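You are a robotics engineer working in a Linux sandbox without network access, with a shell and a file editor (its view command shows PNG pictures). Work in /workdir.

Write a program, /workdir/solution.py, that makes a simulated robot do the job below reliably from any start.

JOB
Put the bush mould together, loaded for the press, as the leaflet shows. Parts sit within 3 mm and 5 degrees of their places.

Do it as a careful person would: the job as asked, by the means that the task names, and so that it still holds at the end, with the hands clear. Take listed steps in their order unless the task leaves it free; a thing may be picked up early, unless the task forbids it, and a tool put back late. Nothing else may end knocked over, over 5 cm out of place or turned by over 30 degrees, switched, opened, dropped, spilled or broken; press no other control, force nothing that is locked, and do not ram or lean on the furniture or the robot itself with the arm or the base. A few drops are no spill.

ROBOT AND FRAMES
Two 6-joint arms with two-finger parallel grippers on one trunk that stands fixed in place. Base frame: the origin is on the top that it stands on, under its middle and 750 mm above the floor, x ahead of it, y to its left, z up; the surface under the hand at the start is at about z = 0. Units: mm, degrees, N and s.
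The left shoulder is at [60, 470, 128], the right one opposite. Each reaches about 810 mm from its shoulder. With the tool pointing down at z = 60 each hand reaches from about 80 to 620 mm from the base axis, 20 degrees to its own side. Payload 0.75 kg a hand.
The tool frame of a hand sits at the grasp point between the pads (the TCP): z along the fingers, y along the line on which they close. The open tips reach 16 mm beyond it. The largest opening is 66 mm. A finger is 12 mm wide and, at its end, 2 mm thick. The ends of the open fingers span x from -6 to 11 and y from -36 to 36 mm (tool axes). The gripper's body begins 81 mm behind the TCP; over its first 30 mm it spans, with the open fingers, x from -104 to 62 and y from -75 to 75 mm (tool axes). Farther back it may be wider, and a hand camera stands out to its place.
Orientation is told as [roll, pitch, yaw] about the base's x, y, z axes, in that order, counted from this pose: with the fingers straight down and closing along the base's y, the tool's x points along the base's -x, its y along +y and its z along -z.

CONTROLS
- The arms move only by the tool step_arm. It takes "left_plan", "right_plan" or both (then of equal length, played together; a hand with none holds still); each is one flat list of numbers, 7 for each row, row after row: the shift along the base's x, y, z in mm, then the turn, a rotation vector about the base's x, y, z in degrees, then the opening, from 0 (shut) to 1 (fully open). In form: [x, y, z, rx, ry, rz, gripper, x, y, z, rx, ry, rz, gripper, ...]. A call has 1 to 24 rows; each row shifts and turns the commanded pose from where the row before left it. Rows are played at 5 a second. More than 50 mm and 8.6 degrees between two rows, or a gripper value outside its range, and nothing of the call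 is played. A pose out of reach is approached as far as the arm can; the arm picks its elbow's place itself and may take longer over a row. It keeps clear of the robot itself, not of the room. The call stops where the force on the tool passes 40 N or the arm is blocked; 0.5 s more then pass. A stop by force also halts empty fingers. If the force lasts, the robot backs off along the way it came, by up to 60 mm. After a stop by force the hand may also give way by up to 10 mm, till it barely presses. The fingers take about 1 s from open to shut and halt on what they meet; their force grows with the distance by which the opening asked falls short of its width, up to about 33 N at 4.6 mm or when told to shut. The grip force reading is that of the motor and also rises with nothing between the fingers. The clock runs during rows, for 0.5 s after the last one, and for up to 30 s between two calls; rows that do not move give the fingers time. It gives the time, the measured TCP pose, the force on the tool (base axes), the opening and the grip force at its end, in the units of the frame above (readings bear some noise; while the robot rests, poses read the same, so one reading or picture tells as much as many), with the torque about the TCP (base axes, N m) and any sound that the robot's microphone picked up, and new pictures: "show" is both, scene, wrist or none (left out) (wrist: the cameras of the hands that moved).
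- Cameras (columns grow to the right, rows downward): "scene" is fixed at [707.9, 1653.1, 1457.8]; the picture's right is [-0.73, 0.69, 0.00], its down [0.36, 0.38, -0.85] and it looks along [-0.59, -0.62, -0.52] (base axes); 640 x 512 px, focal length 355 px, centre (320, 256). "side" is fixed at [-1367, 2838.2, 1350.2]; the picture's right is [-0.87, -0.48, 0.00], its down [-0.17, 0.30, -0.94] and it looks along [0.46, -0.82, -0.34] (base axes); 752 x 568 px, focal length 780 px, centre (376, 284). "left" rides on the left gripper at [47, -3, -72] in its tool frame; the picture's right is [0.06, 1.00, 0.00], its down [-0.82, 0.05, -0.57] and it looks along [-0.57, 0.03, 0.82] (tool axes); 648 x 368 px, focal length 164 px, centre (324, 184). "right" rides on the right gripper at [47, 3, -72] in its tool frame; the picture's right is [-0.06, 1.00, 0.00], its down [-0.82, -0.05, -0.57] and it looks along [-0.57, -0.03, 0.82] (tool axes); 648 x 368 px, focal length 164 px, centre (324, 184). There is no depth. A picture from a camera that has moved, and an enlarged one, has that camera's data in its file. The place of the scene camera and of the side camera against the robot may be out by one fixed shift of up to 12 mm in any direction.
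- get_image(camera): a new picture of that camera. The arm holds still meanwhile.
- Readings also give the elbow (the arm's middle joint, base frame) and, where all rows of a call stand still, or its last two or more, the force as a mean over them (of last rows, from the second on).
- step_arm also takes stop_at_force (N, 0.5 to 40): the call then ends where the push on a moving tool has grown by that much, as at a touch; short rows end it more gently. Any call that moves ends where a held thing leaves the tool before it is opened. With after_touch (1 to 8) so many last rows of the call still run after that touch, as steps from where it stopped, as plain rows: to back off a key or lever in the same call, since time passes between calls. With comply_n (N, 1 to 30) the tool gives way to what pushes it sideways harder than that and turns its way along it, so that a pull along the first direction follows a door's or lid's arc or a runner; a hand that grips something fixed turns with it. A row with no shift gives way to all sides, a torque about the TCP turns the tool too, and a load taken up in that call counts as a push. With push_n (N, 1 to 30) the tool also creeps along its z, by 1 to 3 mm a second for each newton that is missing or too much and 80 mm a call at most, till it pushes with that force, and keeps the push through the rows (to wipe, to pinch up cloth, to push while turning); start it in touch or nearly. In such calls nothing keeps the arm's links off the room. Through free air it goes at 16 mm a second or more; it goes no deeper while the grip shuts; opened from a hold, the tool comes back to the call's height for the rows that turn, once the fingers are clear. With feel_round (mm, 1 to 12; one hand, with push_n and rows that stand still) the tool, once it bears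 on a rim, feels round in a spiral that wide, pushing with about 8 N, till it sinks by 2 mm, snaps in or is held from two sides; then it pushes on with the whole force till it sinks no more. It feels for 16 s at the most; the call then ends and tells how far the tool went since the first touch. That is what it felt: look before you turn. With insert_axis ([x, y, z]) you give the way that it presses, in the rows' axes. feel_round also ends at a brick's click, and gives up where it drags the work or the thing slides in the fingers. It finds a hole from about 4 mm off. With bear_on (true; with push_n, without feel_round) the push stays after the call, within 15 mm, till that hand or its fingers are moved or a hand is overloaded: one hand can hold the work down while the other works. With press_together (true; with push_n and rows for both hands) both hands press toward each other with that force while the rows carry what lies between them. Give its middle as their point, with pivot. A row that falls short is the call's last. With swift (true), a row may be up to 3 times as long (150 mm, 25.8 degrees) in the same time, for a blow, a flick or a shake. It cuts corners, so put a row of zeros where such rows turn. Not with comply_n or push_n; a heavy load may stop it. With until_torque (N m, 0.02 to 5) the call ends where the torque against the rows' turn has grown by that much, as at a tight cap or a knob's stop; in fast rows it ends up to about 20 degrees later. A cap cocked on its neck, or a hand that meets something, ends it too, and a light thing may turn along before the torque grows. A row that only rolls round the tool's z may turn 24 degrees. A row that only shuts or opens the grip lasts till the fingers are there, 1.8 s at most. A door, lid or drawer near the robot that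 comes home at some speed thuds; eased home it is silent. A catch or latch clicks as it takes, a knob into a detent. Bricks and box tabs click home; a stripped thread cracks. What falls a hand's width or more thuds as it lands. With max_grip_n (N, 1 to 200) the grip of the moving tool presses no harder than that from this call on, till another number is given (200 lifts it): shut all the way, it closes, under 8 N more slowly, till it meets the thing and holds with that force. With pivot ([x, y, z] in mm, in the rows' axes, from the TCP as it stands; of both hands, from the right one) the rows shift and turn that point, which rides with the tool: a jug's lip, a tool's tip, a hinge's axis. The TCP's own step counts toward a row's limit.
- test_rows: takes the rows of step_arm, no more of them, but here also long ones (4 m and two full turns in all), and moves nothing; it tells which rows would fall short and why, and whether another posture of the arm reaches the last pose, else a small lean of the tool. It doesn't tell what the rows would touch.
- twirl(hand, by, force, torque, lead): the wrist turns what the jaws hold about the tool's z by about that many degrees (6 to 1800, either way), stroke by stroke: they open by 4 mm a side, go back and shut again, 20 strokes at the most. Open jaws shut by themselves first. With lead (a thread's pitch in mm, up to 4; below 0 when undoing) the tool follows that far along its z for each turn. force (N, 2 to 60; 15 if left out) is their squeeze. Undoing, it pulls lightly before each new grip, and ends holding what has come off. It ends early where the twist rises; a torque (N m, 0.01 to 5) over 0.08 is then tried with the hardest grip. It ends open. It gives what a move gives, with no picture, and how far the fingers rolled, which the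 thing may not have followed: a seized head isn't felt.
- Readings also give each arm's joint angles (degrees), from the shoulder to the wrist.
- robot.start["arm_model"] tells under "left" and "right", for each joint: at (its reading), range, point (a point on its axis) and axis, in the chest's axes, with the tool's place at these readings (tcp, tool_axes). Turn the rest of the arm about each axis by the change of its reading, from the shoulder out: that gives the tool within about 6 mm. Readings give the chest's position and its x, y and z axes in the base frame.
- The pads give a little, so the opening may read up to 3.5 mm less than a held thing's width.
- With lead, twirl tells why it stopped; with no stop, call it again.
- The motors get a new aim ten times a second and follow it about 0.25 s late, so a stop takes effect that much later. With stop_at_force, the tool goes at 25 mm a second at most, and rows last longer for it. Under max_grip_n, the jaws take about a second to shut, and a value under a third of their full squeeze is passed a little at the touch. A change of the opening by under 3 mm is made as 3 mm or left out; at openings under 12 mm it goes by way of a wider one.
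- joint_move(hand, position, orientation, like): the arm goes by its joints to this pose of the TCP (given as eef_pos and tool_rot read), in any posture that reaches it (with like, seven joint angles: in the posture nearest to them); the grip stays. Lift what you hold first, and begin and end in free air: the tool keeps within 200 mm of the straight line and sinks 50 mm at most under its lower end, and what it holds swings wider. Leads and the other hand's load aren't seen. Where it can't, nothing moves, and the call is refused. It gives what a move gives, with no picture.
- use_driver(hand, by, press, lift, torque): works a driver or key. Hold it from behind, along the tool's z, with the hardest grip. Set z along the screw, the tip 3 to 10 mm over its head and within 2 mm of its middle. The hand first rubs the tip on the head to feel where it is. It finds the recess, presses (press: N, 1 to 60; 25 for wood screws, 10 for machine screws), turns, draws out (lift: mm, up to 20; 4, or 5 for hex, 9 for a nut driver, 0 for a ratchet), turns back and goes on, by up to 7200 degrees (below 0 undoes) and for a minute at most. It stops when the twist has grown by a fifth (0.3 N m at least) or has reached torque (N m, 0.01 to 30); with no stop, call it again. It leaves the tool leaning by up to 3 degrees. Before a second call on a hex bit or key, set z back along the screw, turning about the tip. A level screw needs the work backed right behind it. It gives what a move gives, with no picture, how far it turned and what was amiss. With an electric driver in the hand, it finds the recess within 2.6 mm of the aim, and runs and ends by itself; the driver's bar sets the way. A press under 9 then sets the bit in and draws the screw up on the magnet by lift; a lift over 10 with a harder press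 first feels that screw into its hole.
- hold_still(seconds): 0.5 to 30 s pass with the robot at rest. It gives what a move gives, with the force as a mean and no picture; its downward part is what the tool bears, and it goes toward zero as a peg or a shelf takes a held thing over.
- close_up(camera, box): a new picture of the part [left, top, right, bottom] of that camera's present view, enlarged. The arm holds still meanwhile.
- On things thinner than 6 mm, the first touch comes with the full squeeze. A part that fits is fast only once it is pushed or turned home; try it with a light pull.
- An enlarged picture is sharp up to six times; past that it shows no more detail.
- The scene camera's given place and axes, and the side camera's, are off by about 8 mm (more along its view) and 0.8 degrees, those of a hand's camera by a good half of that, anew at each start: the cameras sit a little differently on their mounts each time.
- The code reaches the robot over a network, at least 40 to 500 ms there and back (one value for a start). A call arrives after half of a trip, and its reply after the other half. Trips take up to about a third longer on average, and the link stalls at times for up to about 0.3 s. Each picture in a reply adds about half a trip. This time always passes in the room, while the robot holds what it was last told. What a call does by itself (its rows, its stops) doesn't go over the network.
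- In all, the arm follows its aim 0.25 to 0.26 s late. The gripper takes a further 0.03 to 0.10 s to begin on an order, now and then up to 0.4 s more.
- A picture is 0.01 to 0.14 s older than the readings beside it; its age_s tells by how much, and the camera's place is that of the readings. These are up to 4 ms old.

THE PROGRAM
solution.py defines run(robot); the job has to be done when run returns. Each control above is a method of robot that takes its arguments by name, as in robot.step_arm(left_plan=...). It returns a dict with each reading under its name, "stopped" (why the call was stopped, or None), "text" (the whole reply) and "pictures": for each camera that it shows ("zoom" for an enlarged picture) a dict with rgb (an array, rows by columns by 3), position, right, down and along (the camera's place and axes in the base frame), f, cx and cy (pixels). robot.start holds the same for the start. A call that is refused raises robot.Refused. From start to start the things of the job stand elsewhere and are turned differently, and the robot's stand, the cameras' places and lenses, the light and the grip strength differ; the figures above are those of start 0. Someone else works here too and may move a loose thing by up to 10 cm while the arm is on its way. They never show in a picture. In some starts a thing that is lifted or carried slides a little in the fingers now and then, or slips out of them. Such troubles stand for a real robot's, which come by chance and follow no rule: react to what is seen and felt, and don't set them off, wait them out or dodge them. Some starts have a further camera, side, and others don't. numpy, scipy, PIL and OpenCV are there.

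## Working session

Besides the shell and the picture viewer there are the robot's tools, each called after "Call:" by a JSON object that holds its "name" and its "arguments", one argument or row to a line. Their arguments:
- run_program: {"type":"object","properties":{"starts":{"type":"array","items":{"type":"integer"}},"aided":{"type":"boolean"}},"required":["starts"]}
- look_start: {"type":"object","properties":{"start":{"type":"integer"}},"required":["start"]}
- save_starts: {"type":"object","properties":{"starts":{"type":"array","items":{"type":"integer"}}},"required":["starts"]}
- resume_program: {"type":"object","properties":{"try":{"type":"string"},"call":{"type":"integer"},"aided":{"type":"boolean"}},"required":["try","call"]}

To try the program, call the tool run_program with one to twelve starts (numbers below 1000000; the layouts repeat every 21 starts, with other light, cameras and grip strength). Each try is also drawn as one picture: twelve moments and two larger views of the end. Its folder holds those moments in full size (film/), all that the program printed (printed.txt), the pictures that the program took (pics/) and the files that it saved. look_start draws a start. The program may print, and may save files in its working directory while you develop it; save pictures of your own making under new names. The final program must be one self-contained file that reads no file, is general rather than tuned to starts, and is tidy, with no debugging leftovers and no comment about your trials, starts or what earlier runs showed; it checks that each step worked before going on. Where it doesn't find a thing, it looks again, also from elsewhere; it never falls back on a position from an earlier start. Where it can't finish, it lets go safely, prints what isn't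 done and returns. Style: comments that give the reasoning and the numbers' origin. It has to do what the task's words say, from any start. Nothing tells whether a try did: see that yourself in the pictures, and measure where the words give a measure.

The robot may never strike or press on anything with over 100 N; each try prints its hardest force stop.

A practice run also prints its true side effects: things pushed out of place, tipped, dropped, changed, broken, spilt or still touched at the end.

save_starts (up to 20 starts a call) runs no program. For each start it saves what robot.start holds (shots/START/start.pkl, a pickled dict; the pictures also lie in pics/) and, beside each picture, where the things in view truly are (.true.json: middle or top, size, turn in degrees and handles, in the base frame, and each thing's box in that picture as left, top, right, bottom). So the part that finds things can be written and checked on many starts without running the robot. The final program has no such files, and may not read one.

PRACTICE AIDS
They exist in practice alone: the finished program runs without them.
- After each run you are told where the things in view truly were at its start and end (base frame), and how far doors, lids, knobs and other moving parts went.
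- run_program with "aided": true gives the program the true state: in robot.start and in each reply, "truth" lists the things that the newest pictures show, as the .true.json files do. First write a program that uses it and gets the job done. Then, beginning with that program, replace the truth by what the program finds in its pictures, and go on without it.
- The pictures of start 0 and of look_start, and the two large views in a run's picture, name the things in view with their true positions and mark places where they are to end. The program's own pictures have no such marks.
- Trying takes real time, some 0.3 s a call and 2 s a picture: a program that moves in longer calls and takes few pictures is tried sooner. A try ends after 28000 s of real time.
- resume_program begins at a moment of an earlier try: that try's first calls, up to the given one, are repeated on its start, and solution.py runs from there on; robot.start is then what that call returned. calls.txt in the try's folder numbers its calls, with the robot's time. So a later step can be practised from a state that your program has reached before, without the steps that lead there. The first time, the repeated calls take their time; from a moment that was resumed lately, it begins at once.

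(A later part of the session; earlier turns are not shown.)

Call:
{"name": "run_program", "arguments": {
  "starts": [5,7,12,14,8,1,2,3],
  "aided": true
}}

```text
start 5: the program ran to its end; ended at 1145 s after 578 calls; force stops 0; side effects: none; picture: runs/020_start5/film.png
truly, at the start (base frame, mm): mould base middle [253.0, 15.0, 12.0], turned -80.0 degrees; guide pin middle [401.0, 129.0, 50.0], turned -98.0 degrees; guide pin middle [374.0, -78.0, 50.0], turned -98.0 degrees; core pin middle [138.0, 38.0, 20.0], turned -85.0 degrees; inner tube middle [247.0, 179.0, 12.0], turned -112.0 degrees; outer shell middle [92.0, 253.0, 12.0], turned -21.0 degrees; core pin middle [316.0, 209.0, 20.0], turned 167.0 degrees; inner tube middle [294.0, 354.0, 12.0], turned 122.0 degrees; outer shell middle [402.0, 247.0, 12.0], turned -98.0 degrees; core pin middle [513.0, -276.0, 20.0], turned -139.0 degrees; inner tube middle [272.0, 223.0, 12.0], turned -98.0 degrees; outer shell middle [259.0, 285.0, 12.0], turned 79.0 degrees; cavity plate middle [98.0, -190.0, 12.0], turned -107.0 degrees; pot plate middle [239.0, -270.0, 10.0], turned -70.0 degrees; rubber charge middle [37.0, 320.0, 6.0], turned 173.0 degrees; rubber charge middle [90.0, 163.0, 6.0], turned 103.0 degrees
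truly, at the end (base frame, mm): mould base middle [253.0, 15.0, 12.0], turned -80.0 degrees; guide pin middle [238.0, 100.0, 51.0], turned -114.0 degrees; guide pin middle [266.0, -69.0, 51.0], turned -92.0 degrees; inner tube middle [253.0, 15.0, 36.0], turned -114.0 degrees; outer shell middle [261.0, -31.0, 36.0], turned -29.0 degrees; core pin middle [261.0, -31.0, 27.0], turned 111.0 degrees; inner tube middle [246.0, 62.0, 36.0], turned 74.0 degrees; outer shell middle [245.0, 62.0, 36.0], turned -145.0 degrees; inner tube middle [261.0, -31.0, 36.0], turned -137.0 degrees; outer shell middle [253.0, 16.0, 36.0], turned 57.0 degrees; cavity plate middle [252.0, 16.0, 36.0], turned 100.0 degrees; pot plate middle [252.0, 16.0, 58.0], turned -81.0 degrees; rubber charge middle [258.0, -12.0, 58.0], turned 100.0 degrees; plunger plate middle [252.0, 16.0, 75.0], turned -81.0 degrees; set button middle [251.0, 407.0, 6.0], turned -80.0 degrees; set button middle [185.0, 407.0, 6.0], turned -40.0 degrees
7 merits 0.63/94 0.66/159 0.74/98 [ 65.  25.  78.   5.  78. -19.]
[ 541 1325s]     step off 1.30 z 87.6 [-0.  -0.2 -0.1] deg [-1.  -0.8 -0.2] mm F [ 0.8 -1.7  1.7] 
[ 542 1326s]     step off 0.70 z 84.0 [ 0.4 -0.3 -0.2] deg [-0.2  0.5 -0.8] mm F [-0.3  0.   2.3] 
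[ 543 1328s]     step off 0.74 z 82.0 [ 0.2 -0.5  0.2] deg [-0.8 -0.2 -2.7] mm F [ 1.  -2.8  1.9] 
[ 544 1329s]     step off 0.40 z 81.7 [ 0.3 -0.6 -0.2] deg [-0.2  0.3 -3. ] mm F [ 0.4 -0.6  0.4] 
[ 548 1378s]   SITS rubber charge [ 0.3  0.  -0.4] deg [-0.5  0.3  1.7] mm home 0.76 raised 0.81
[ 548 1378s]        #48 merits 0.56/547 0.77/282 0.81/96
[ 548 1378s] PLAN plunger plate 0.0 right from [ 376. -248.] ease 20.8/20.5 lean 0 
[ 551 1384s]   look [-0.1 -0.1  0.1] deg [ 0.4  1.5 -1.2] mm #49 merits 0.78/163
[ 553 1386s]     step off 0.47 z 44.3 [-0.   0.1 -0.1] deg [0.5 0.1 0.7] mm F [0.  0.1 2.9] 
[ 554 1387s]     step off 0.55 z 40.2 [0.  0.1 0.1] deg [ 0.4  0.4 -0.4] mm F [1.9 0.8 2.3] 
[ 556 1389s]     step off 0.50 z 21.7 [0.  0.2 0.2] deg [0.1 0.5 0. ] mm F [0.8 0.5 1.9] 
[ 557 1390s]   picked: opening 55.9 off [0.1 0.1 0.2] deg [ 0.1 -0.  -0.9] mm
[ 559 1396s]     travel off [ 1.3 -0.4 -0.2] deg [-0.   3.7  7.5] mm
[ 560 1397s]   in hand [-0.   0.1 -0.1] deg [ 0.2 -0.2 -0.6] mm
[ 560 1398s]   aim: base [ 0.1 -0.2  0.2] deg [-0.4  1.1 -1.8] mm #50 merits 0.80/155 0.73/475 [ 81.  22.  70.   2.  87. -17.]
[ 563 1404s]     step off 1.40 z 106.0 [-0.5  0.  -0. ] deg [-1.2 -0.6 -1.7] mm F [ 0.2  1.6 -1. ] 
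[ 564 1408s]     step off 0.23 z 103.4 [-0.2 -0.3  0.1] deg [-0.1  0.2 -1.3] mm F [ 0.2  1.  -1.8] 
[ 565 1416s]     step off 1.27 z 100.0 [-0.3 -0.3  0.1] deg [-1.2  0.4  0.3] mm F [ 1.2  2.1 -0.7] (0,)
[ 566 1422s]     step off 1.49 z 98.5 [-0.3 -0.4  0.1] deg [-1.4  0.5  1. ] mm F [-0.2  1.1 -1.7] (np.int64(0),)
[ 566 1422s]   enter: True
[ 567 1427s]     slide z 91.1 [ 0.1  0.  -0.1] deg [-0.6  0.1  2.6] mm F [ 0.7  1.3 -2.3] (0,)
[ 568 1434s]     slide z 86.7 [ 0.1  0.  -0.1] deg [-0.3  0.2  3.1] mm F [-0.3  0.7 -1.5] (0,)
[ 569 1441s]     slide z 86.3 [ 0.1  0.1 -0.1] deg [-0.3  0.1  2.6] mm F [ 0.5  0.  -1.7] (0,)
[ 570 1449s]     slide z 84.6 [ 0.2  0.  -0.1] deg [-0.1  0.2  0.9] mm F [-0.9 -1.7  4.5] (4,)
[ 570 1449s]   lower: True [ 0.2  0.  -0.1] deg [-0.8  0.4  0.9] mm F [-0.9 -1.7  4.5]
[ 575 1467s]   SITS plunger plate [-0.5  0.2  0.2] deg [0.1 0.3 0.2] mm home 0.84 raised 0.85
[ 575 1467s]        #51 merits 0.55/469 0.84/218
The mould is together and loaded.
[ 578 1472s] end

start 7: the program ran to its end; ended at 1012 s after 561 calls; force stops 0; side effects: none; picture: runs/020_start7/film.png
truly, at the start (base frame, mm): mould base middle [300.0, 21.0, 12.0], turned -92.0 degrees; guide pin middle [401.0, 90.0, 50.0], turned -86.0 degrees; guide pin middle [415.0, -118.0, 50.0], turned -86.0 degrees; core pin middle [470.0, -78.0, 20.0], turned 100.0 degrees; inner tube middle [336.0, 172.0, 12.0], turned 128.0 degrees; outer shell middle [154.0, -38.0, 12.0], turned -180.0 degrees; core pin middle [581.0, -304.0, 20.0], turned 165.0 degrees; inner tube middle [426.0, 140.0, 12.0], turned 152.0 degrees; outer shell middle [193.0, 55.0, 12.0], turned -102.0 degrees; core pin middle [247.0, -125.0, 20.0], turned 105.0 degrees; inner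 tube middle [189.0, 144.0, 12.0], turned 111.0 degrees; outer shell middle [303.0, 244.0, 12.0], turned 76.0 degrees; cavity plate middle [65.0, -144.0, 12.0], turned -20.0 degrees; pot plate middle [310.0, -289.0, 10.0], turned -82.0 degrees; rubber charge middle [192.0, 217.0, 6.0], turned -174.0 degrees; rubber charge middle [419.0, 310.0, 6.0], turned -150.0 degrees
truly, at the end (base frame, mm): mould base middle [300.0, 21.0, 12.0], turned -92.0 degrees; guide pin middle [302.0, 107.0, 51.0], turned -126.0 degrees; guide pin middle [296.0, -64.0, 51.0], turned -81.0 degrees; core pin middle [298.0, -26.0, 27.0], turned -36.0 degrees; inner tube middle [302.0, 68.0, 36.0], turned 19.0 degrees; outer shell middle [297.0, -26.0, 36.0], turned -168.0 degrees; core pin middle [302.0, 68.0, 27.0], turned -168.0 degrees; inner tube middle [300.0, 21.0, 36.0], turned -180.0 degrees; outer shell middle [300.0, 21.0, 36.0], turned -87.0 degrees; core pin middle [300.0, 21.0, 27.0], turned 120.0 degrees; inner tube middle [298.0, -26.0, 36.0], turned 78.0 degrees; outer shell middle [301.0, 68.0, 36.0], turned 32.0 degrees; cavity plate middle [299.0, 22.0, 36.0], turned -92.0 degrees; pot plate middle [299.0, 22.0, 58.0], turned -92.0 degrees; rubber charge middle [300.0, 50.0, 58.0], turned 88.0 degrees; rubber charge middle [298.0, -7.0, 58.0], turned 88.0 degrees
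133s]     step off 0.55 z 82.1 [ 0.3 -1.3 -0. ] deg [-0.3 -0.7 -3.6] mm F [ 1.3 -1.9  0.2] 
[ 527 1200s]   SITS rubber charge [-0.   0.   0.1] deg [0.5 0.2 0.1] mm home 0.82 raised 0.82
[ 527 1200s]        #48 merits 0.66/553 0.76/288 0.82/100
[ 527 1200s] PLAN plunger plate 0.0 right from [ 434. -300.] ease 20.1/19.1 lean 0 
[ 530 1209s]   look [ 0.9 -0.1  0.2] deg [0.3 1.  0.1] mm #49 merits 0.79/175
[ 532 1212s]     step off 0.61 z 45.1 [-0.2 -0.2  0.2] deg [0.1 0.6 0.8] mm F [1.3 0.  3.1] 
[ 533 1213s]     step off 0.98 z 40.0 [-0.4  0.3  0.1] deg [-0.7  0.7 -1.3] mm F [-1.6 -2.   2.2] 
[ 535 1214s]     step off 1.09 z 22.9 [ 0.1 -0.4 -0. ] deg [0.7 0.8 0.7] mm F [0.5 0.1 1.6] 
[ 536 1216s]   picked: opening 55.7 off [-0.2  0.2  0.2] deg [ 0.4  0.  -0. ] mm
[ 539 1225s]   in hand [-0.   0.1 -0.1] deg [-0.2 -0.1 -0.4] mm
[ 539 1225s]   aim: base [ 0.  -0.1  0.3] deg [-0.8  0.4 -1.5] mm #50 merits 0.78/159 0.76/580 [77. 31. 58.  2. 90. -8.]
[ 542 1233s]     step off 1.46 z 104.9 [-0.6  0.3 -0.3] deg [-0.1 -1.1 -4.1] mm F [ 7.6 15.4 -3.1] 
[ 543 1235s]     step off 0.73 z 106.0 [-0.  -0.1 -0.1] deg [-0.5  0.5  0. ] mm F [ 6.8 13.1 -3.8] 
[ 544 1242s]     step off 1.52 z 102.1 [ 0.2 -0.2  0.2] deg [-1.3  0.2  1.1] mm F [ 6.8 15.2 -2.2] (0,)
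[ 545 1254s]     step off 1.56 z 102.6 [ 0.5 -0.3  0.2] deg [-1.3  0.2  0.2] mm F [ 7.  14.4 -3.3] 
[ 546 1262s]     step off 1.28 z 103.1 [ 0.6 -0.9  0.2] deg [-1.3  0.   0.2] mm F [ 7.4 14.3 -3.9] 
[ 547 1269s]     step off 1.50 z 103.2 [ 0.6 -0.9  0.2] deg [-1.5 -0.3 -0.1] mm F [ 6.7 13.8 -3.3] 
[ 548 1273s]     step off 0.65 z 104.2 [ 0.6 -1.6  0.1] deg [-1.  -0.6  0.7] mm F [ 5.3 10.3 -5. ] 
[ 549 1279s]     step off 1.69 z 101.4 [ 0.8 -1.7  0. ] deg [-2.3 -0.7  0.4] mm F [ 7.6 14.5 -3.7] (np.int64(0),)
[ 550 1289s]     step off 1.86 z 100.0 [ 1.2 -2.4  0.2] deg [-2.5 -0.5  1.1] mm F [ 6.7 14.8 -4. ] (np.int64(0),)
[ 551 1295s]     step off 1.37 z 97.7 [ 1.2 -3.   0.1] deg [-2.3 -0.3  0.2] mm F [ 7.  14.6 -3.2] (np.int64(0),)
[ 551 1295s]   enter: True
[ 552 1302s]     slide z 91.2 [ 0.5 -0.2  0.4] deg [-0.5  1.2  3.4] mm F [ -5.2 -10.8  -5.7] (0,)
[ 553 1309s]     slide z 86.2 [ 0.3 -0.1  0.1] deg [-0.3 -0.2  1.3] mm F [1.3 2.4 1.9] (0,)
[ 553 1309s]   lower: True [ 0.3 -0.1  0.1] deg [-1.4 -0.4  1.3] mm F [1.3 2.4 1.9]
[ 558 1326s]   SITS plunger plate [-0.9  0.2  0.5] deg [ 0.3 -0.3 -0.2] mm home 0.83 raised 0.86
[ 558 1326s]        #51 merits 0.57/486 0.83/234
The mould is together and loaded.
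[ 561 1330s] end

start 12: the program ran to its end; ended at 1039 s after 545 calls; force stops 0; side effects: none; picture: runs/020_start12/film.png
truly, at the start (base frame, mm): mould base middle [290.0, 20.0, 12.0], turned -90.0 degrees; guide pin middle [449.0, 129.0, 50.0], turned -91.0 degrees; guide pin middle [444.0, -79.0, 50.0], turned -91.0 degrees; core pin middle [504.0, -219.0, 20.0], turned 152.0 degrees; outer shell middle [169.0, 24.0, 12.0], turned 49.0 degrees; inner tube middle [379.0, 30.0, 12.0], turned 86.0 degrees; outer shell middle [350.0, 194.0, 12.0], turned -15.0 degrees; outer shell middle [247.0, 330.0, 12.0], turned 73.0 degrees; cavity plate middle [236.0, -230.0, 12.0], turned 93.0 degrees; pot plate middle [325.0, -263.0, 10.0], turned -84.0 degrees; rubber charge middle [360.0, 276.0, 6.0], turned 172.0 degrees; rubber charge middle [511.0, 328.0, 6.0], turned 150.0 degrees; plunger plate middle [419.0, -240.0, 11.0], turned -95.0 degrees; pin block middle [446.0, 25.0, 10.0], turned -91.0 degrees; leaflet middle [603.0, 26.0, 133.0], turned -92.0 degrees; set button middle [301.0, 407.0, 6.0], turned -80.0 degrees
truly, at the end (base frame, mm): mould base middle [290.0, 20.0, 12.0], turned -90.0 degrees; guide pin middle [290.0, -66.0, 51.0], turned -113.0 degrees; guide pin middle [289.0, 106.0, 51.0], turned -56.0 degrees; inner tube middle [290.0, 20.0, 36.0], turned -170.0 degrees; outer shell middle [290.0, -27.0, 36.0], turned 64.0 degrees; inner tube middle [290.0, 67.0, 36.0], turned 56.0 degrees; outer shell middle [290.0, 20.0, 36.0], turned -30.0 degrees; inner tube middle [290.0, -27.0, 36.0], turned 17.0 degrees; outer shell middle [290.0, 67.0, 36.0], turned 23.0 degrees; cavity plate middle [289.0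, 20.0, 36.0], turned 90.0 degrees; pot plate middle [289.0, 20.0, 58.0], turned -90.0 degrees; rubber charge middle [290.0, -9.0, 58.0], turned -90.0 degrees; rubber charge middle [290.0, 50.0, 58.0], turned 91.0 degrees; plunger plate middle [289.0, 21.0, 75.0], turned -90.0 degrees; set button middle [235.0, 407.0, 6.0], turned -40.0 degrees; set button middle [301.0, 407.0, 6.0], turned -80.0 degrees
 [-0.1 -0.   0.4] mm
[ 506 1174s]   aim: base [-0.  -1.2  0.2] deg [-1.  -1.7 -0.9] mm #44 merits 0.65/92 0.62/153 0.74/92 [ 61.  28.  73.   1.  79. -27.]
[ 508 1181s]     step off 1.63 z 88.4 [ 0.3  0.  -0.2] deg [0.8 1.3 0.1] mm F [ 0.7 -0.6  3.4] 
[ 509 1182s]     step off 1.12 z 84.9 [-0.2 -0.1  0.2] deg [-0.9 -0.6 -0.4] mm F [ 0.8 -0.3  2.2] 
[ 510 1184s]     step off 0.55 z 84.4 [ 0.1 -0.5  0.1] deg [ 0.3  0.2 -0.9] mm F [-1.3  3.6  0.1] 
[ 515 1204s]   SITS rubber charge [-0.   0.   0.7] deg [-1.4  0.3  0.1] mm home 0.82 raised 0.82
[ 515 1204s]        #45 merits 0.65/577 0.74/291 0.82/96
[ 515 1204s] PLAN plunger plate 0.0 right from [ 420. -240.] ease 20.1/19.1 lean 0 
[ 518 1211s]   look [ 0.2 -0.1  0. ] deg [ 0.7  1.3 -0.9] mm #46 merits 0.77/163
[ 520 1214s]     step off 1.35 z 43.3 [-0.3  0.2 -0.1] deg [-1.2 -0.3 -0.6] mm F [-2.  -0.5  1.9] 
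[ 521 1215s]     step off 1.09 z 40.9 [-0.  -0.3  0.1] deg [ 1.   0.2 -0. ] mm F [-0.4 -0.5  2.3] 
[ 523 1218s]     step off 1.20 z 22.5 [ 0.1 -0.4  0. ] deg [1.1 0.2 0.1] mm F [0.3 1.  1.8] 
[ 524 1219s]     step off 1.17 z 21.5 [ 0.1  0.3 -0.3] deg [-0.6 -0.9 -0.9] mm F [-0.6 -0.2  1.9] 
[ 525 1221s]   picked: opening 55.6 off [ 0.3  0.  -0.3] deg [-1.1 -0.  -1.1] mm
[ 527 1229s]     travel off [ 0.8 -0.2  0.2] deg [1.3 1.9 6.5] mm
[ 528 1230s]   in hand [ 0.   0.1 -0. ] deg [ 0.2 -0.1 -0.6] mm
[ 528 1230s]   aim: base [0.1 0.1 0.3] deg [-0.8 -0.1 -1.3] mm #47 merits 0.76/159 0.69/457 [ 79.  31.  58.  -3.  91. -15.]
[ 531 1237s]     step off 1.30 z 106.1 [-0.6  0.1  0.2] deg [-1.   0.3 -1.8] mm F [ 0.4  2.6 -1.9] 
[ 532 1238s]     step off 0.77 z 104.9 [-0.9 -0.4  0.1] deg [ 0.4 -0.1  0. ] mm F [ 0.4  1.8 -1.6] 
[ 533 1240s]     step off 1.46 z 100.4 [-0.7 -0.   0.1] deg [-1.2  0.6  0.5] mm F [ 0.8  1.4 -1.9] (0,)
[ 534 1246s]     step off 1.49 z 96.9 [-0.5 -0.1  0.1] deg [-1.   1.2 -0.9] mm F [ 0.7  1.8 -1.8] (np.int64(0),)
[ 534 1246s]   enter: True
[ 535 1258s]     slide z 86.6 [0.2 0.2 0.1] deg [-1.   1.2 -0.4] mm F [ 5.4 12.5 -1.9] (0,)
[ 536 1268s]     slide z 86.2 [0.3 0.1 0.1] deg [-0.6  1.3  2.3] mm F [ 4.4 10.1 -1.6] (0,)
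[ 537 1277s]     slide z 84.5 [ 0.4  0.1 -0.1] deg [-0.5  1.4  0.6] mm F [-0.3  0.4  7.5] (4,)
[ 537 1277s]   lower: True [ 0.4  0.1 -0.1] deg [-1.   2.   0.6] mm F [-0.3  0.4  7.5]
[ 542 1296s]   SITS plunger plate [-0.8  0.2  0.3] deg [-0.6  0.3 -0.7] mm home 0.82 raised 0.85
[ 542 1296s]        #48 merits 0.56/478 0.82/228
The mould is together and loaded.
[ 545 1303s] end

start 14: the program ran to its end; ended at 1029 s after 527 calls; force stops 0; side effects: none; picture: runs/020_start14/film.png
truly, at the start (base frame, mm): mould base middle [240.0, 20.0, 12.0], turned -90.0 degrees; guide pin middle [365.0, 124.0, 50.0], turned -90.0 degrees; guide pin middle [365.0, -84.0, 50.0], turned -90.0 degrees; core pin middle [107.0, -9.0, 20.0], turned 73.0 degrees; inner tube middle [421.0, 38.0, 12.0], turned -56.0 degrees; outer shell middle [209.0, 335.0, 12.0], turned 154.0 degrees; core pin middle [312.0, 95.0, 20.0], turned -136.0 degrees; inner tube middle [424.0, 137.0, 12.0], turned 84.0 degrees; outer shell middle [404.0, 342.0, 12.0], turned -168.0 degrees; core pin middle [100.0, -122.0, 20.0], turned -149.0 degrees; inner tube middle [148.0, 148.0, 12.0], turned -162.0 degrees; outer shell middle [205.0, 255.0, 12.0], turned 159.0 degrees; cavity plate middle [193.0, -230.0, 12.0], turned -88.0 degrees; pot plate middle [296.0, -226.0, 10.0], turned -83.0 degrees; rubber charge middle [97.0, 295.0, 6.0], turned -156.0 degrees; rubber charge middle [283.0, 252.0, 6.0], turned 24.0 degrees
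truly, at the end (base frame, mm): mould base middle [240.0, 20.0, 12.0], turned -90.0 degrees; guide pin middle [240.0, 105.0, 51.0], turned -102.0 degrees; guide pin middle [240.0, -67.0, 51.0], turned -88.0 degrees; core pin middle [240.0, 67.0, 27.0], turned 29.0 degrees; inner tube middle [240.0, 67.0, 36.0], turned 34.0 degrees; outer shell middle [240.0, -28.0, 36.0], turned 105.0 degrees; core pin middle [240.0, 20.0, 27.0], turned -150.0 degrees; inner tube middle [240.0, 20.0, 36.0], turned 174.0 degrees; outer shell middle [240.0, 19.0, 36.0], turned 151.0 degrees; core pin middle [240.0, -27.0, 27.0], turned -149.0 degrees; inner tube middle [240.0, -27.0, 36.0], turned -176.0 degrees; outer shell middle [240.0, 66.0, 36.0], turned 122.0 degrees; cavity plate middle [240.0, 19.0, 36.0], turned -90.0 degrees; pot plate middle [240.0, 19.0, 58.0], turned -90.0 degrees; rubber charge middle [240.0, 48.0, 58.0], turned 89.0 degrees; rubber charge middle [241.0, -10.0, 58.0], turned -90.0 degrees
 [-0.2  0.4  0.5] deg [ 0.7 -0.3  0.1] mm F [-0.6 -0.9  2.2] 
[ 490 1152s]     step off 1.48 z 82.8 [ 0.3  0.6 -0.2] deg [-0.7  1.  -1.4] mm F [-0.2 -0.8  1.5] 
[ 491 1153s]     step off 1.28 z 81.9 [ 0.1  0.9 -0.4] deg [-0.1  1.1 -2.3] mm F [-1.6  1.5  1.2] 
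[ 492 1155s]     step off 1.09 z 83.1 [-0.7  1.5  0. ] deg [ 1.6  0.1 -1.1] mm F [-0.6  0.7  1.1] 
[ 493 1156s]     step off 0.98 z 82.8 [-0.7  1.6  0. ] deg [ 1.5  0.3 -1.4] mm F [ 0.6 -1.1  1.5] 
[ 494 1158s]     step off 2.62 z 82.6 [-0.6  2.2 -0.6] deg [-1.6  0.7 -1.6] mm F [-1.1  2.   0.1] 
[ 495 1160s]     step off 0.52 z 82.5 [-0.6  1.7 -0.3] deg [ 0.6  0.7 -1.8] mm F [-0.5  1.4  1.2] 
[ 499 1188s]   SITS rubber charge [ 0.   0.  -0.5] deg [-0.7 -0.3 -0. ] mm home 0.82 raised 0.82
[ 499 1188s]        #45 merits 0.74/613 0.79/321 0.82/101
[ 499 1188s] PLAN plunger plate 0.0 right from [ 394. -256.] ease 20.8/20.7 lean 0 
[ 502 1196s]   look [ 0.2 -0.1  0. ] deg [ 1.   1.9 -0.5] mm #46 merits 0.75/163
[ 504 1199s]     step off 0.73 z 44.4 [-0.2 -0.1 -0.1] deg [-0.2 -0.7  0.5] mm F [0.4 0.4 2.6] 
[ 505 1200s]     step off 1.72 z 39.6 [ 0.2 -0.   0.1] deg [-0.8  1.5 -1.3] mm F [-1.4  0.2  2. ] 
[ 506 1201s]     step off 0.69 z 39.3 [-0.4 -0.2  0.1] deg [-0.1 -0.6 -1.6] mm F [ 0.8 -0.1  1.3] 
[ 508 1203s]     step off 0.37 z 23.2 [ 0.1 -0.2 -0. ] deg [-0.   0.3  0.7] mm F [0.4 0.3 3.3] 
[ 509 1205s]   picked: opening 55.8 off [-0.2  0.   0.1] deg [-0.2  0.   0.5] mm
[ 511 1214s]     travel off [-0.6  0.2  0.3] deg [ 0.6 -0.1 -6.4] mm
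[ 512 1215s]   in hand [-0.1 -0.1 -0.1] deg [ 0.1 -0.1 -0.6] mm
[ 512 1216s]   aim: base [-0.1  0.1 -0.1] deg [-0.8 -0.8  1.1] mm #47 merits 0.79/155 0.70/457 [83. 28. 64.  4. 89. -5.]
[ 515 1223s]     step off 0.48 z 113.0 [-0.1 -0.  -0. ] deg [-0.4 -0.1  1. ] mm F [ 0.5  0.8 -0.6] 
[ 516 1225s]     step off 0.84 z 109.0 [-0.1  0.   0.1] deg [-0.3  0.8 -0. ] mm F [-0.5  1.7 -0.8] 
[ 517 1232s]     step off 1.06 z 102.0 [-0.3 -0.4 -0. ] deg [ 0.8 -0.3 -2. ] mm F [2.2 5.2 0.9] (0,)
[ 517 1232s]   enter: True
[ 518 1242s]     slide z 91.1 [-0.  -0.4  0. ] deg [ 0.3 -0.3 -0.9] mm F [ 1.   1.6 -1.7] (0,)
[ 519 1253s]     slide z 88.2 [ 0.2 -0.5  0.1] deg [0.1 0.1 0.2] mm F [-0.1  3.7  0. ] (0,)
[ 519 1253s]   lower: True [ 0.2 -0.5  0.1] deg [ 0.5 -0.   0.2] mm F [-0.1  3.7  0. ]
[ 524 1277s]   SITS plunger plate [ 0.  -0.2 -0.1] deg [ 0.2 -0.3  0.1] mm home 0.86 raised 0.86
[ 524 1277s]        #48 merits 0.55/479 0.86/226
The mould is together and loaded.
[ 527 1283s] end

start 8: the program ran to its end; ended at 1095 s after 509 calls; force stops 0; side effects: none; picture: runs/020_start8/film.png
truly, at the start (base frame, mm): mould base middle [297.0, -31.0, 12.0], turned -90.0 degrees; guide pin middle [451.0, 74.0, 50.0], turned -96.0 degrees; guide pin middle [429.0, -133.0, 50.0], turned -96.0 degrees; core pin middle [377.0, -129.0, 20.0], turned 142.0 degrees; inner tube middle [221.0, 106.0, 12.0], turned -82.0 degrees; outer shell middle [443.0, 147.0, 12.0], turned -70.0 degrees; core pin middle [192.0, -21.0, 20.0], turned -118.0 degrees; inner tube middle [105.0, 168.0, 12.0], turned 46.0 degrees; outer shell middle [372.0, 177.0, 12.0], turned 4.0 degrees; core pin middle [112.0, -41.0, 20.0], turned 146.0 degrees; inner tube middle [191.0,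 286.0, 12.0], turned -14.0 degrees; outer shell middle [125.0, 340.0, 12.0], turned -68.0 degrees; cavity plate middle [119.0, -243.0, 12.0], turned -11.0 degrees; pot plate middle [294.0, -304.0, 10.0], turned -91.0 degrees; rubber charge middle [542.0, 269.0, 6.0], turned 98.0 degrees; rubber charge middle [146.0, 37.0, 6.0], turned -64.0 degrees
truly, at the end (base frame, mm): mould base middle [297.0, -31.0, 12.0], turned -90.0 degrees; guide pin middle [297.0, 55.0, 51.0], turned -101.0 degrees; guide pin middle [298.0, -117.0, 51.0], turned -78.0 degrees; inner tube middle [296.0, 17.0, 36.0], turned 69.0 degrees; outer shell middle [297.0, -78.0, 36.0], turned -105.0 degrees; core pin middle [297.0, -31.0, 27.0], turned -130.0 degrees; outer shell middle [297.0, -31.0, 36.0], turned -14.0 degrees; inner tube middle [297.0, -78.0, 36.0], turned -59.0 degrees; outer shell middle [297.0, 16.0, 36.0], turned 98.0 degrees; cavity plate middle [298.0, -31.0, 36.0], turned 90.0 degrees; pot plate middle [297.0, -31.0, 58.0], turned -90.0 degrees; rubber charge middle [297.0, -3.0, 58.0], turned 90.0 degrees; rubber charge middle [298.0, -60.0, 58.0], turned -90.0 degrees; plunger plate middle [297.0, -32.0, 75.0], turned -90.0 degrees; set button middle [235.0, 357.0, 6.0], turned -40.0 degrees; set button middle [235.0, 421.0, 6.0], turned -65.0 degrees
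    step off 0.24 z 20.1 [ 0.1 -0.1 -0. ] deg [0.1 0.2 0.4] mm F [ 1.8 -1.3  2.2] 
[ 468 1265s]   picked: opening 27.5 off [0.2 0.1 0. ] deg [ 0.3 -0.  -0.3] mm
[ 471 1276s]   in hand [-0.1  0.1 -0.1] deg [0.  0.  0.2] mm
[ 471 1276s]   aim: base [ 0.1  0.2 -0.2] deg [-0.2 -1.1 -1.1] mm #43 merits 0.70/83 0.73/133 0.70/77 [ 63.  39.  54.   3.  87. -29.]
[ 473 1281s]     step off 0.92 z 88.2 [0.3 0.1 0.2] deg [-0.3  0.8  0.2] mm F [ 1.8 -2.7  2.2] 
[ 474 1283s]     step off 0.54 z 84.0 [-0.2  0.2  0.2] deg [-0.4 -0.1 -1. ] mm F [ 1.5 -3.4  1.7] 
[ 478 1295s]   SITS rubber charge [ 0.4 -0.1 -0.1] deg [-0.6  0.3  9.8] mm home 0.57 raised 0.69
[ 478 1295s]        #44 merits 0.70/581 0.79/308 0.69/101
[ 480 1299s]   SITS rubber charge [ 0.  -0.   0.1] deg [ 0.  -0.3  0.1] mm home 0.77 raised 0.78
[ 480 1299s]        #45 merits 0.61/564 0.70/290 0.77/96
[ 480 1299s] PLAN plunger plate 0.0 right from [ 438. -317.] ease 21.0/21.1 lean 0 
[ 484 1311s]   look [ 0.1 -0.1  0. ] deg [ 0.2  2.8 -0.3] mm #46 merits 0.75/163
[ 486 1314s]     step off 0.61 z 42.7 [-0.   0.2 -0.2] deg [-0.6  0.  -0.6] mm F [ 0.5 -0.2  2.6] 
[ 487 1315s]     step off 0.79 z 39.5 [-0.2 -0.1  0.3] deg [-0.2  0.8 -0.9] mm F [-0.1  0.2  1.8] 
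[ 489 1317s]     step off 0.62 z 22.7 [ 0.2  0.  -0.4] deg [ 0.4 -0.5  0.8] mm F [0.9 0.9 2.4] 
[ 490 1319s]   picked: opening 55.7 off [ 0.1  0.2 -0.6] deg [-0.6 -0.   0.5] mm
[ 493 1327s]   in hand [-0.1  0.2  0.2] deg [ 0.3 -0.  -0.8] mm
[ 493 1328s]   aim: base [-0.   0.2 -0.3] deg [ 0.9 -0.2 -0.9] mm #47 merits 0.80/155 0.78/465 [ 75.  19.  77.   3.  83. -13.]
[ 496 1335s]     step off 0.38 z 108.8 [0.  0.2 0.1] deg [-0.   0.2 -0.8] mm F [ 0.3 -0.8 -1.6] 
[ 497 1336s]     step off 0.56 z 107.0 [0.  0.2 0.2] deg [-0.2  0.1  0.4] mm F [ 0.7  1.5 -1.3] 
[ 498 1340s]     step off 1.43 z 101.6 [-0.1 -0.2  0.2] deg [-1.2  0.1  0. ] mm F [ 1.1  1.9 -1.1] (0,)
[ 499 1349s]     step off 0.98 z 98.7 [-0.1 -0.5  0.2] deg [-0.8  0.1 -0.4] mm F [ 0.9  2.2 -0.6] (np.int64(0),)
[ 499 1349s]   enter: True
[ 500 1359s]     slide z 89.5 [-0.1 -0.3  0.1] deg [-1.6  0.6  0.8] mm F [1.4 4.3 0.7] (0,)
[ 501 1370s]     slide z 86.9 [ 0.  -0.3  0.1] deg [-1.7  0.8  1.2] mm F [ 0.6  2.1 -2. ] (0,)
[ 501 1370s]   lower: True [ 0.  -0.3  0.1] deg [-2.1  0.8  1.2] mm F [ 0.6  2.1 -2. ]
[ 506 1391s]   SITS plunger plate [ 0.  -0.2 -0.1] deg [ 0.4 -0.3  0.1] mm home 0.84 raised 0.84
[ 506 1391s]        #48 merits 0.58/470 0.84/219
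The mould is together and loaded.
[ 509 1396s] end

start 1: the program ran to its end; ended at 922 s after 510 calls; force stops 0; side effects: none; picture: runs/020_start1/film.png
truly, at the start (base frame, mm): mould base middle [290.0, -30.0, 12.0], turned -90.0 degrees; guide pin middle [415.0, 74.0, 50.0], turned -90.0 degrees; guide pin middle [415.0, -134.0, 50.0], turned -90.0 degrees; core pin middle [149.0, 221.0, 20.0], turned 40.0 degrees; inner tube middle [392.0, 156.0, 12.0], turned -160.0 degrees; outer shell middle [333.0, 135.0, 12.0], turned 89.0 degrees; core pin middle [259.0, 166.0, 20.0], turned 63.0 degrees; inner tube middle [209.0, 244.0, 12.0], turned 16.0 degrees; outer shell middle [375.0, 248.0, 12.0], turned 104.0 degrees; core pin middle [363.0, -17.0, 20.0], turned -93.0 degrees; inner tube middle [157.0, 131.0, 12.0], turned -51.0 degrees; outer shell middle [440.0, 340.0, 12.0], turned -17.0 degrees; cavity plate middle [90.0, -205.0, 12.0], turned 119.0 degrees; pot plate middle [341.0, -302.0, 10.0], turned -99.0 degrees; rubber charge middle [126.0, 22.0, 6.0], turned 176.0 degrees; rubber charge middle [459.0, 226.0, 6.0], turned -43.0 degrees
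truly, at the end (base frame, mm): mould base middle [290.0, -30.0, 12.0], turned -90.0 degrees; guide pin middle [290.0, 55.0, 51.0], turned -101.0 degrees; guide pin middle [290.0, -117.0, 51.0], turned -79.0 degrees; core pin middle [290.0, 17.0, 27.0], turned 27.0 degrees; inner tube middle [290.0, -30.0, 36.0], turned -176.0 degrees; outer shell middle [290.0, 16.0, 36.0], turned 77.0 degrees; core pin middle [290.0, -30.0, 27.0], turned 61.0 degrees; inner tube middle [290.0, -77.0, 36.0], turned -16.0 degrees; outer shell middle [290.0, -30.0, 36.0], turned 75.0 degrees; core pin middle [290.0, -77.0, 27.0], turned 165.0 degrees; inner tube middle [290.0, 17.0, 36.0], turned -66.0 degrees; outer shell middle [290.0, -78.0, 36.0], turned -75.0 degrees; cavity plate middle [290.0, -31.0, 36.0], turned 90.0 degrees; pot plate middle [289.0, -31.0, 58.0], turned -90.0 degrees; rubber charge middle [289.0, -60.0, 58.0], turned -90.0 degrees; rubber charge middle [290.0, -3.0, 58.0], turned -91.0 degrees
g [-0.3 -1.1  0.1] mm F [ 1.1 -1.1  2.4] 
[ 469 1033s]     step off 0.28 z 31.5 [ 0.2  0.  -0.4] deg [-0.2  0.1  0.3] mm F [ 1.  -2.2  2.3] 
[ 471 1035s]     step off 0.35 z 20.1 [-0.1 -0.2 -0.1] deg [-0.4 -0.2 -0.5] mm F [ 0.5 -0.1  2.5] 
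[ 472 1037s]   picked: opening 27.3 off [0.  0.4 0.1] deg [ 0.4 -0.  -1.2] mm
[ 475 1046s]   in hand [-0.1  2.2 -0.7] deg [ 0.1 -0.2 -0.8] mm
[ 475 1046s]   aim: base [ 0.  -0.8  0.1] deg [-0.3 -0.9 -0.9] mm #45 merits 0.65/92 0.67/160 0.70/97 [ 64.  38.  57.   2.  84. -26.]
[ 477 1050s]     step off 1.53 z 84.5 [ 0.7  0.1 -0.1] deg [-0.5  1.2 -2.8] mm F [-1.7  3.8 -0.6] 
[ 478 1052s]     step off 0.50 z 84.5 [ 0.3  0.3 -0.2] deg [0.2 0.4 0.2] mm F [-1.9  1.9 -0.6] 
[ 482 1062s]   SITS rubber charge [ 0.  -0.  -0.8] deg [ 0.1  0.4 -0.1] mm home 0.82 raised 0.82
[ 482 1062s]        #46 merits 0.67/577 0.75/293 0.82/101
[ 482 1062s] PLAN plunger plate 0.0 right from [ 432. -278.] ease 21.1/21.2 lean 0 
[ 485 1071s]   look [ 0.2 -0.1  0.1] deg [ 0.1  2.9 -0.4] mm #47 merits 0.76/167
[ 487 1074s]     step off 0.60 z 43.2 [-0.1 -0.3 -0. ] deg [-0.5 -0.3 -0. ] mm F [0.1 0.4 2.2] 
[ 488 1075s]     step off 0.14 z 39.3 [-0.1 -0.1 -0. ] deg [-0.2 -0.  -0.9] mm F [ 0.2 -0.9  2.5] 
[ 490 1077s]     step off 0.56 z 21.8 [0.  0.2 0. ] deg [-0.3 -0.4 -0.1] mm F [-1.1 -0.2  1.9] 
[ 491 1078s]   picked: opening 55.6 off [0.1 0.2 0. ] deg [-0.  -0.  -0.3] mm
[ 494 1089s]   in hand [ 0. -0. -0.] deg [ 0.3  0.  -0.8] mm
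[ 494 1089s]   aim: base [0.1 0.1 0.2] deg [ 0.1 -0.2 -1. ] mm #48 merits 0.78/156 0.78/513 [ 78.  19.  77.   0.  82. -11.]
[ 497 1096s]     step off 0.57 z 109.3 [-0.2 -0.2 -0. ] deg [-0.5  0.4  0.5] mm F [ 0.5  0.9 -0.9] 
[ 498 1097s]     step off 0.70 z 105.3 [-0.2 -0.2 -0. ] deg [-0.7  0.1 -0.4] mm F [ 0.  -0.6 -1.6] 
[ 499 1104s]     step off 0.85 z 101.2 [-0.1 -0.6 -0. ] deg [-0.7  0.7  0.5] mm F [0.3 1.4 0.2] (0,)
[ 500 1112s]     step off 0.94 z 98.5 [ 0.  -0.9  0. ] deg [-0.6  0.9 -0.2] mm F [ 0.4  1.  -1.1] (np.int64(0),)
[ 500 1112s]   enter: True
[ 501 1124s]     slide z 89.4 [-0.   0.   0.1] deg [-1.  -0.2  0.9] mm F [ 0.   0.1 -1.7] (0,)
[ 502 1131s]     slide z 85.6 [ 0.2 -0.   0. ] deg [-0.7  0.8  0.8] mm F [ 0.3  1.  -2.6] (0,)
[ 502 1131s]   lower: True [ 0.2 -0.   0. ] deg [-1.   1.3  0.8] mm F [ 0.3  1.  -2.6]
[ 507 1147s]   SITS plunger plate [-0.5 -0.1  0.2] deg [-0.   0.2 -0.1] mm home 0.84 raised 0.85
[ 507 1147s]        #49 merits 0.60/491 0.84/236
The mould is together and loaded.
[ 510 1153s] end

start 2: the program ran to its end; ended at 1441 s after 780 calls; force stops 0; side effects: none; picture: runs/020_start2/film.png
truly, at the start (base frame, mm): mould base middle [297.0, -41.0, 12.0], turned -95.0 degrees; guide pin middle [440.0, 102.0, 50.0], turned -91.0 degrees; guide pin middle [436.0, -106.0, 50.0], turned -91.0 degrees; core pin middle [243.0, 169.0, 20.0], turned 121.0 degrees; inner tube middle [165.0, 200.0, 12.0], turned 11.0 degrees; outer shell middle [150.0, -29.0, 12.0], turned 110.0 degrees; core pin middle [218.0, -17.0, 20.0], turned 61.0 degrees; inner tube middle [172.0, 315.0, 12.0], turned 89.0 degrees; outer shell middle [59.0, 184.0, 12.0], turned -143.0 degrees; core pin middle [424.0, -160.0,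 20.0], turned 92.0 degrees; inner tube middle [207.0, 81.0, 12.0], turned 15.0 degrees; outer shell middle [439.0, 193.0, 12.0], turned 89.0 degrees; cavity plate middle [171.0, -194.0, 12.0], turned -79.0 degrees; pot plate middle [327.0, -310.0, 10.0], turned -113.0 degrees; rubber charge middle [506.0, 193.0, 6.0], turned -140.0 degrees; rubber charge middle [303.0, 176.0, 6.0], turned -97.0 degrees
truly, at the end (base frame, mm): mould base middle [297.0, -41.0, 12.0], turned -95.0 degrees; guide pin middle [305.0, 45.0, 51.0], turned -108.0 degrees; guide pin middle [290.0, -126.0, 51.0], turned -84.0 degrees; core pin middle [301.0, 6.0, 27.0], turned 89.0 degrees; inner tube middle [297.0, -41.0, 36.0], turned 129.0 degrees; outer shell middle [293.0, -87.0, 36.0], turned 128.0 degrees; core pin middle [297.0, -41.0, 27.0], turned 43.0 degrees; inner tube middle [301.0, 6.0, 36.0], turned 55.0 degrees; outer shell middle [297.0, -41.0, 36.0], turned -120.0 degrees; inner tube middle [293.0, -87.0, 36.0], turned -152.0 degrees; outer shell middle [301.0, 6.0, 36.0], turned 24.0 degrees; cavity plate middle [297.0, -40.0, 36.0], turned -95.0 degrees; pot plate middle [298.0, -40.0, 58.0], turned -95.0 degrees; rubber charge middle [295.0, -69.0, 70.0], turned 85.0 degrees; rubber charge middle [296.0, -66.0, 58.0], turned -96.0 degrees; plunger plate middle [442.0, -337.0, 11.0], turned 89.0 degrees
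 
[ 617 1429s]   ! fill the rubber charge sits 23.0 mm and 4.0 degrees off its place 
Trying again: the rubber charge sits 23.0 mm and 4.0 degrees off its place.
[ 617 1429s] PLAN rubber charge 28.5 right from [297. -64.] ease 20.9/21.1 lean 0 
[ 620 1437s]   look [0.2 0.1 0.7] deg [-1.5  3.5  0.6] mm #54 merits 0.63/96
[ 622 1439s]     step off 0.77 z 111.8 [-0.1 -0.3  0.4] deg [-0.7  0.5  0.1] mm F [0.9 1.  2.8] 
[ 623 1439s]     step off 0.32 z 108.7 [-0.5 -0.3 -0.3] deg [-0.4  0.1 -0. ] mm F [1.8 1.2 2.1] 
[ 625 1441s]     step off 0.33 z 95.6 [ 0.1 -0.1  0.1] deg [ 0.2 -0.3 -0.2] mm F [0.3 0.9 2.9] 
[ 626 1442s]   ! pick the fingers stand 0.0 mm apart, so they don't hold the rubber charge 
[ 626 1442s]   ! fill the fingers stand 0.0 mm apart, so they don't hold the rubber charge 
Trying again: the fingers stand 0.0 mm apart, so they don't hold the rubber charge.
[ 652 1495s] stock: missing ['rubber charge'] [299.  -35.5] [('pin block', [441, 6, 10]), ('leaflet', [510, -68, 2]), ('plunger plate', [449, -331, 11]), ('rubber charge', [451, -241, 6])]
[ 677 1562s] stock: missing ['rubber charge'] [299.2 -35.7] [('pin block', [441, 6, 11]), ('leaflet', [508, -68, 3]), ('leaflet', [486, 686, 1]), ('plunger plate', [448, -330, 12]), ('rubber charge', [452, -242, 6])]
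[ 702 1645s] stock: missing ['rubber charge'] [299.2 -35.5] [('pin block', [441, 6, 11]), ('leaflet', [509, -68, 3]), ('leaflet', [725, 341, 0]), ('plunger plate', [448, -330, 12])]
[ 702 1645s]   ! plan no rubber charge is in sight 
[ 702 1645s]   ! fill no rubber charge is in sight 
Trying again: no rubber charge is in sight.
[ 716 1671s]     travel off [-0.6  0.6 -0.3] deg [ 0.2  2.  -5.9] mm
[ 727 1700s] stock: missing ['rubber charge'] [299.  -35.5] [('pin block', [441, 6, 10]), ('leaflet', [510, -68, 1]), ('plunger plate', [449, -331, 11]), ('rubber charge', [449, -242, 6])]
[ 752 1757s] stock: missing ['rubber charge'] [299.1 -35.6] [('pin block', [440, 6, 11]), ('leaflet', [508, -68, 3]), ('leaflet', [486, 687, 1]), ('plunger plate', [449, -330, 12]), ('rubber charge', [452, -242, 6])]
[ 777 1839s] stock: missing ['rubber charge'] [299.2 -35.4] [('pin block', [441, 6, 11]), ('leaflet', [508, -68, 3]), ('leaflet', [486, 687, 1]), ('plunger plate', [448, -330, 12])]
[ 777 1839s]   ! plan no rubber charge is in sight 
[ 777 1839s]   ! fill no rubber charge is in sight 
Stopping, as no rubber charge is in sight. Not in the mould: rubber charge, rubber charge, plunger plate.
[ 780 1856s] end

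start 3: the program ran to its end; ended at 1145 s after 555 calls; force stops 0; side effects: none; picture: runs/020_start3/film.png
truly, at the start (base frame, mm): mould base middle [307.0, -39.0, 12.0], turned -80.0 degrees; guide pin middle [415.0, 74.0, 50.0], turned -90.0 degrees; guide pin middle [415.0, -134.0, 50.0], turned -90.0 degrees; core pin middle [278.0, 242.0, 20.0], turned -14.0 degrees; inner tube middle [395.0, 128.0, 12.0], turned 54.0 degrees; outer shell middle [324.0, 161.0, 12.0], turned 5.0 degrees; core pin middle [280.0, 150.0, 20.0], turned -66.0 degrees; inner tube middle [389.0, 200.0, 12.0], turned 102.0 degrees; outer shell middle [141.0, 4.0, 12.0], turned -147.0 degrees; core pin middle [80.0, -8.0, 20.0], turned -7.0 degrees; inner tube middle [470.0, 18.0, 12.0], turned 174.0 degrees; outer shell middle [193.0, 147.0, 12.0], turned 12.0 degrees; cavity plate middle [130.0, -224.0, 12.0], turned -175.0 degrees; pot plate middle [338.0, -404.0, 10.0], turned 88.0 degrees; rubber charge middle [347.0, 287.0, 6.0], turned 108.0 degrees; rubber charge middle [185.0, 77.0, 6.0], turned 50.0 degrees
truly, at the end (base frame, mm): mould base middle [307.0, -39.0, 12.0], turned -80.0 degrees; guide pin middle [292.0, 45.0, 51.0], turned -90.0 degrees; guide pin middle [323.0, -124.0, 51.0], turned -80.0 degrees; core pin middle [307.0, -39.0, 27.0], turned -157.0 degrees; inner tube middle [315.0, -86.0, 36.0], turned 45.0 degrees; outer shell middle [307.0, -39.0, 36.0], turned -16.0 degrees; core pin middle [315.0, -86.0, 27.0], turned -115.0 degrees; inner tube middle [307.0, -39.0, 36.0], turned 82.0 degrees; outer shell middle [316.0, -86.0, 36.0], turned -134.0 degrees; inner tube middle [299.0, 7.0, 36.0], turned 93.0 degrees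; outer shell middle [299.0, 6.0, 36.0], turned 7.0 degrees; cavity plate middle [307.0, -40.0, 36.0], turned -80.0 degrees; pot plate middle [308.0, -40.0, 58.0], turned 100.0 degrees; rubber charge middle [302.0, -11.0, 58.0], turned 101.0 degrees; rubber charge middle [313.0, -67.0, 58.0], turned 100.0 degrees; plunger plate middle [308.0, -40.0, 75.0], turned 100.0 degrees
s 0.68/87 0.78/145 0.74/81 [ 63.  42.  49.   2.  89. -14.]
[ 515 1275s]     step off 0.42 z 88.0 [0.3 0.2 0. ] deg [ 0.3  0.3 -0.2] mm F [ 1.1 -4.7  1.3] 
[ 516 1277s]     step off 0.73 z 87.2 [0.1 0.1 0. ] deg [ 0.8 -0.1  1.9] mm F [ 2.2 -4.3  1.2] 
[ 517 1279s]     step off 0.39 z 83.2 [0.2 0.3 0.1] deg [-0.1  0.3 -2. ] mm F [ 1.5 -2.4  0.7] 
[ 522 1333s]   SITS rubber charge [-1.1  1.5 -0.5] deg [-1.7  1.6 20.1] mm home 0.49 raised 0.62
[ 522 1333s]        #46 merits 0.68/594 0.76/307 0.62/96
[ 525 1342s]   SITS rubber charge [ 0.1 -0.   0.3] deg [-0.6 -0.2 -0.2] mm home 0.81 raised 0.82
[ 525 1342s]        #47 merits 0.80/590 0.82/299 0.81/101
[ 525 1342s] PLAN plunger plate 0.0 right from [ 419. -364.] ease 21.0/21.1 lean 0 
[ 528 1349s]   look [ 0.4 -0.1 -0.1] deg [ 0.4  3.3 -0.8] mm #48 merits 0.73/165
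[ 530 1351s]     step off 1.28 z 43.9 [-0.2  0.3 -0.1] deg [-1.   0.8  0.1] mm F [ 0.6 -0.8  0.8] 
[ 531 1352s]     step off 0.81 z 39.7 [-0.4 -0.1  0. ] deg [-0.3  0.9 -1.1] mm F [ 1.4 -1.   1.6] 
[ 533 1354s]     step off 1.43 z 22.3 [-0.2 -0.3  0.3] deg [ 1.2 -0.6  0.1] mm F [0.4 0.3 3. ] 
[ 534 1355s]     step off 0.78 z 21.6 [ 0.2  0.4 -0.1] deg [-0.5 -0.5 -0.6] mm F [-1.7  0.1  1. ] 
[ 535 1357s]   picked: opening 55.7 off [ 0.4  0.4 -0.4] deg [-0.3 -0.  -0.8] mm
[ 538 1365s]   in hand [0.  0.1 0.1] deg [ 0.3 -0.1 -1.1] mm
[ 538 1365s]   aim: base [-0.1  0.4 -0.2] deg [0.1 0.3 1.4] mm #49 merits 0.82/155 0.71/483 [ 72.  13.  86.   5.  81. -26.]
[ 541 1371s]     step off 1.02 z 109.8 [ 0.1  0.1 -0.2] deg [ 0.4  0.8 -0.6] mm F [-0.1  1.3 -1.4] 
[ 542 1373s]     step off 0.85 z 107.0 [-0.2  0.1  0.1] deg [-0.7  0.2 -0.5] mm F [ 1.3  0.8 -1.4] 
[ 543 1374s]     step off 0.63 z 103.3 [-0.2  0.1  0.1] deg [-0.2  0.6  0.8] mm F [ 0.9  0.  -0.9] (0,)
[ 544 1380s]     step off 0.62 z 101.6 [-0.2  0.   0.1] deg [-0.   0.6  0.8] mm F [ 0.3  0.3 -0.2] (np.int64(0),)
[ 545 1391s]     step off 0.71 z 99.7 [-0.1 -0.1  0.1] deg [0.3 0.5 0.6] mm F [ 1.4  0.9 -1.1] (np.int64(0),)
[ 545 1391s]   enter: True
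[ 546 1402s]     slide z 91.0 [ 0.   0.1 -0. ] deg [0.2 0.5 1.3] mm F [-0.8  1.2 -1.2] (0,)
[ 547 1409s]     slide z 87.9 [-0.   0.1 -0. ] deg [0.5 0.7 1.5] mm F [-0.1  0.6 -1. ] (0,)
[ 547 1409s]   lower: True [-0.   0.1 -0. ] deg [0.6 1.  1.5] mm F [-0.1  0.6 -1. ]
[ 552 1424s]   SITS plunger plate [ 0.1 -0.1  0. ] deg [ 0.2 -0.2  0.1] mm home 0.86 raised 0.86
[ 552 1424s]        #50 merits 0.55/493 0.86/238
The mould is together and loaded.
[ 555 1428s] end
```

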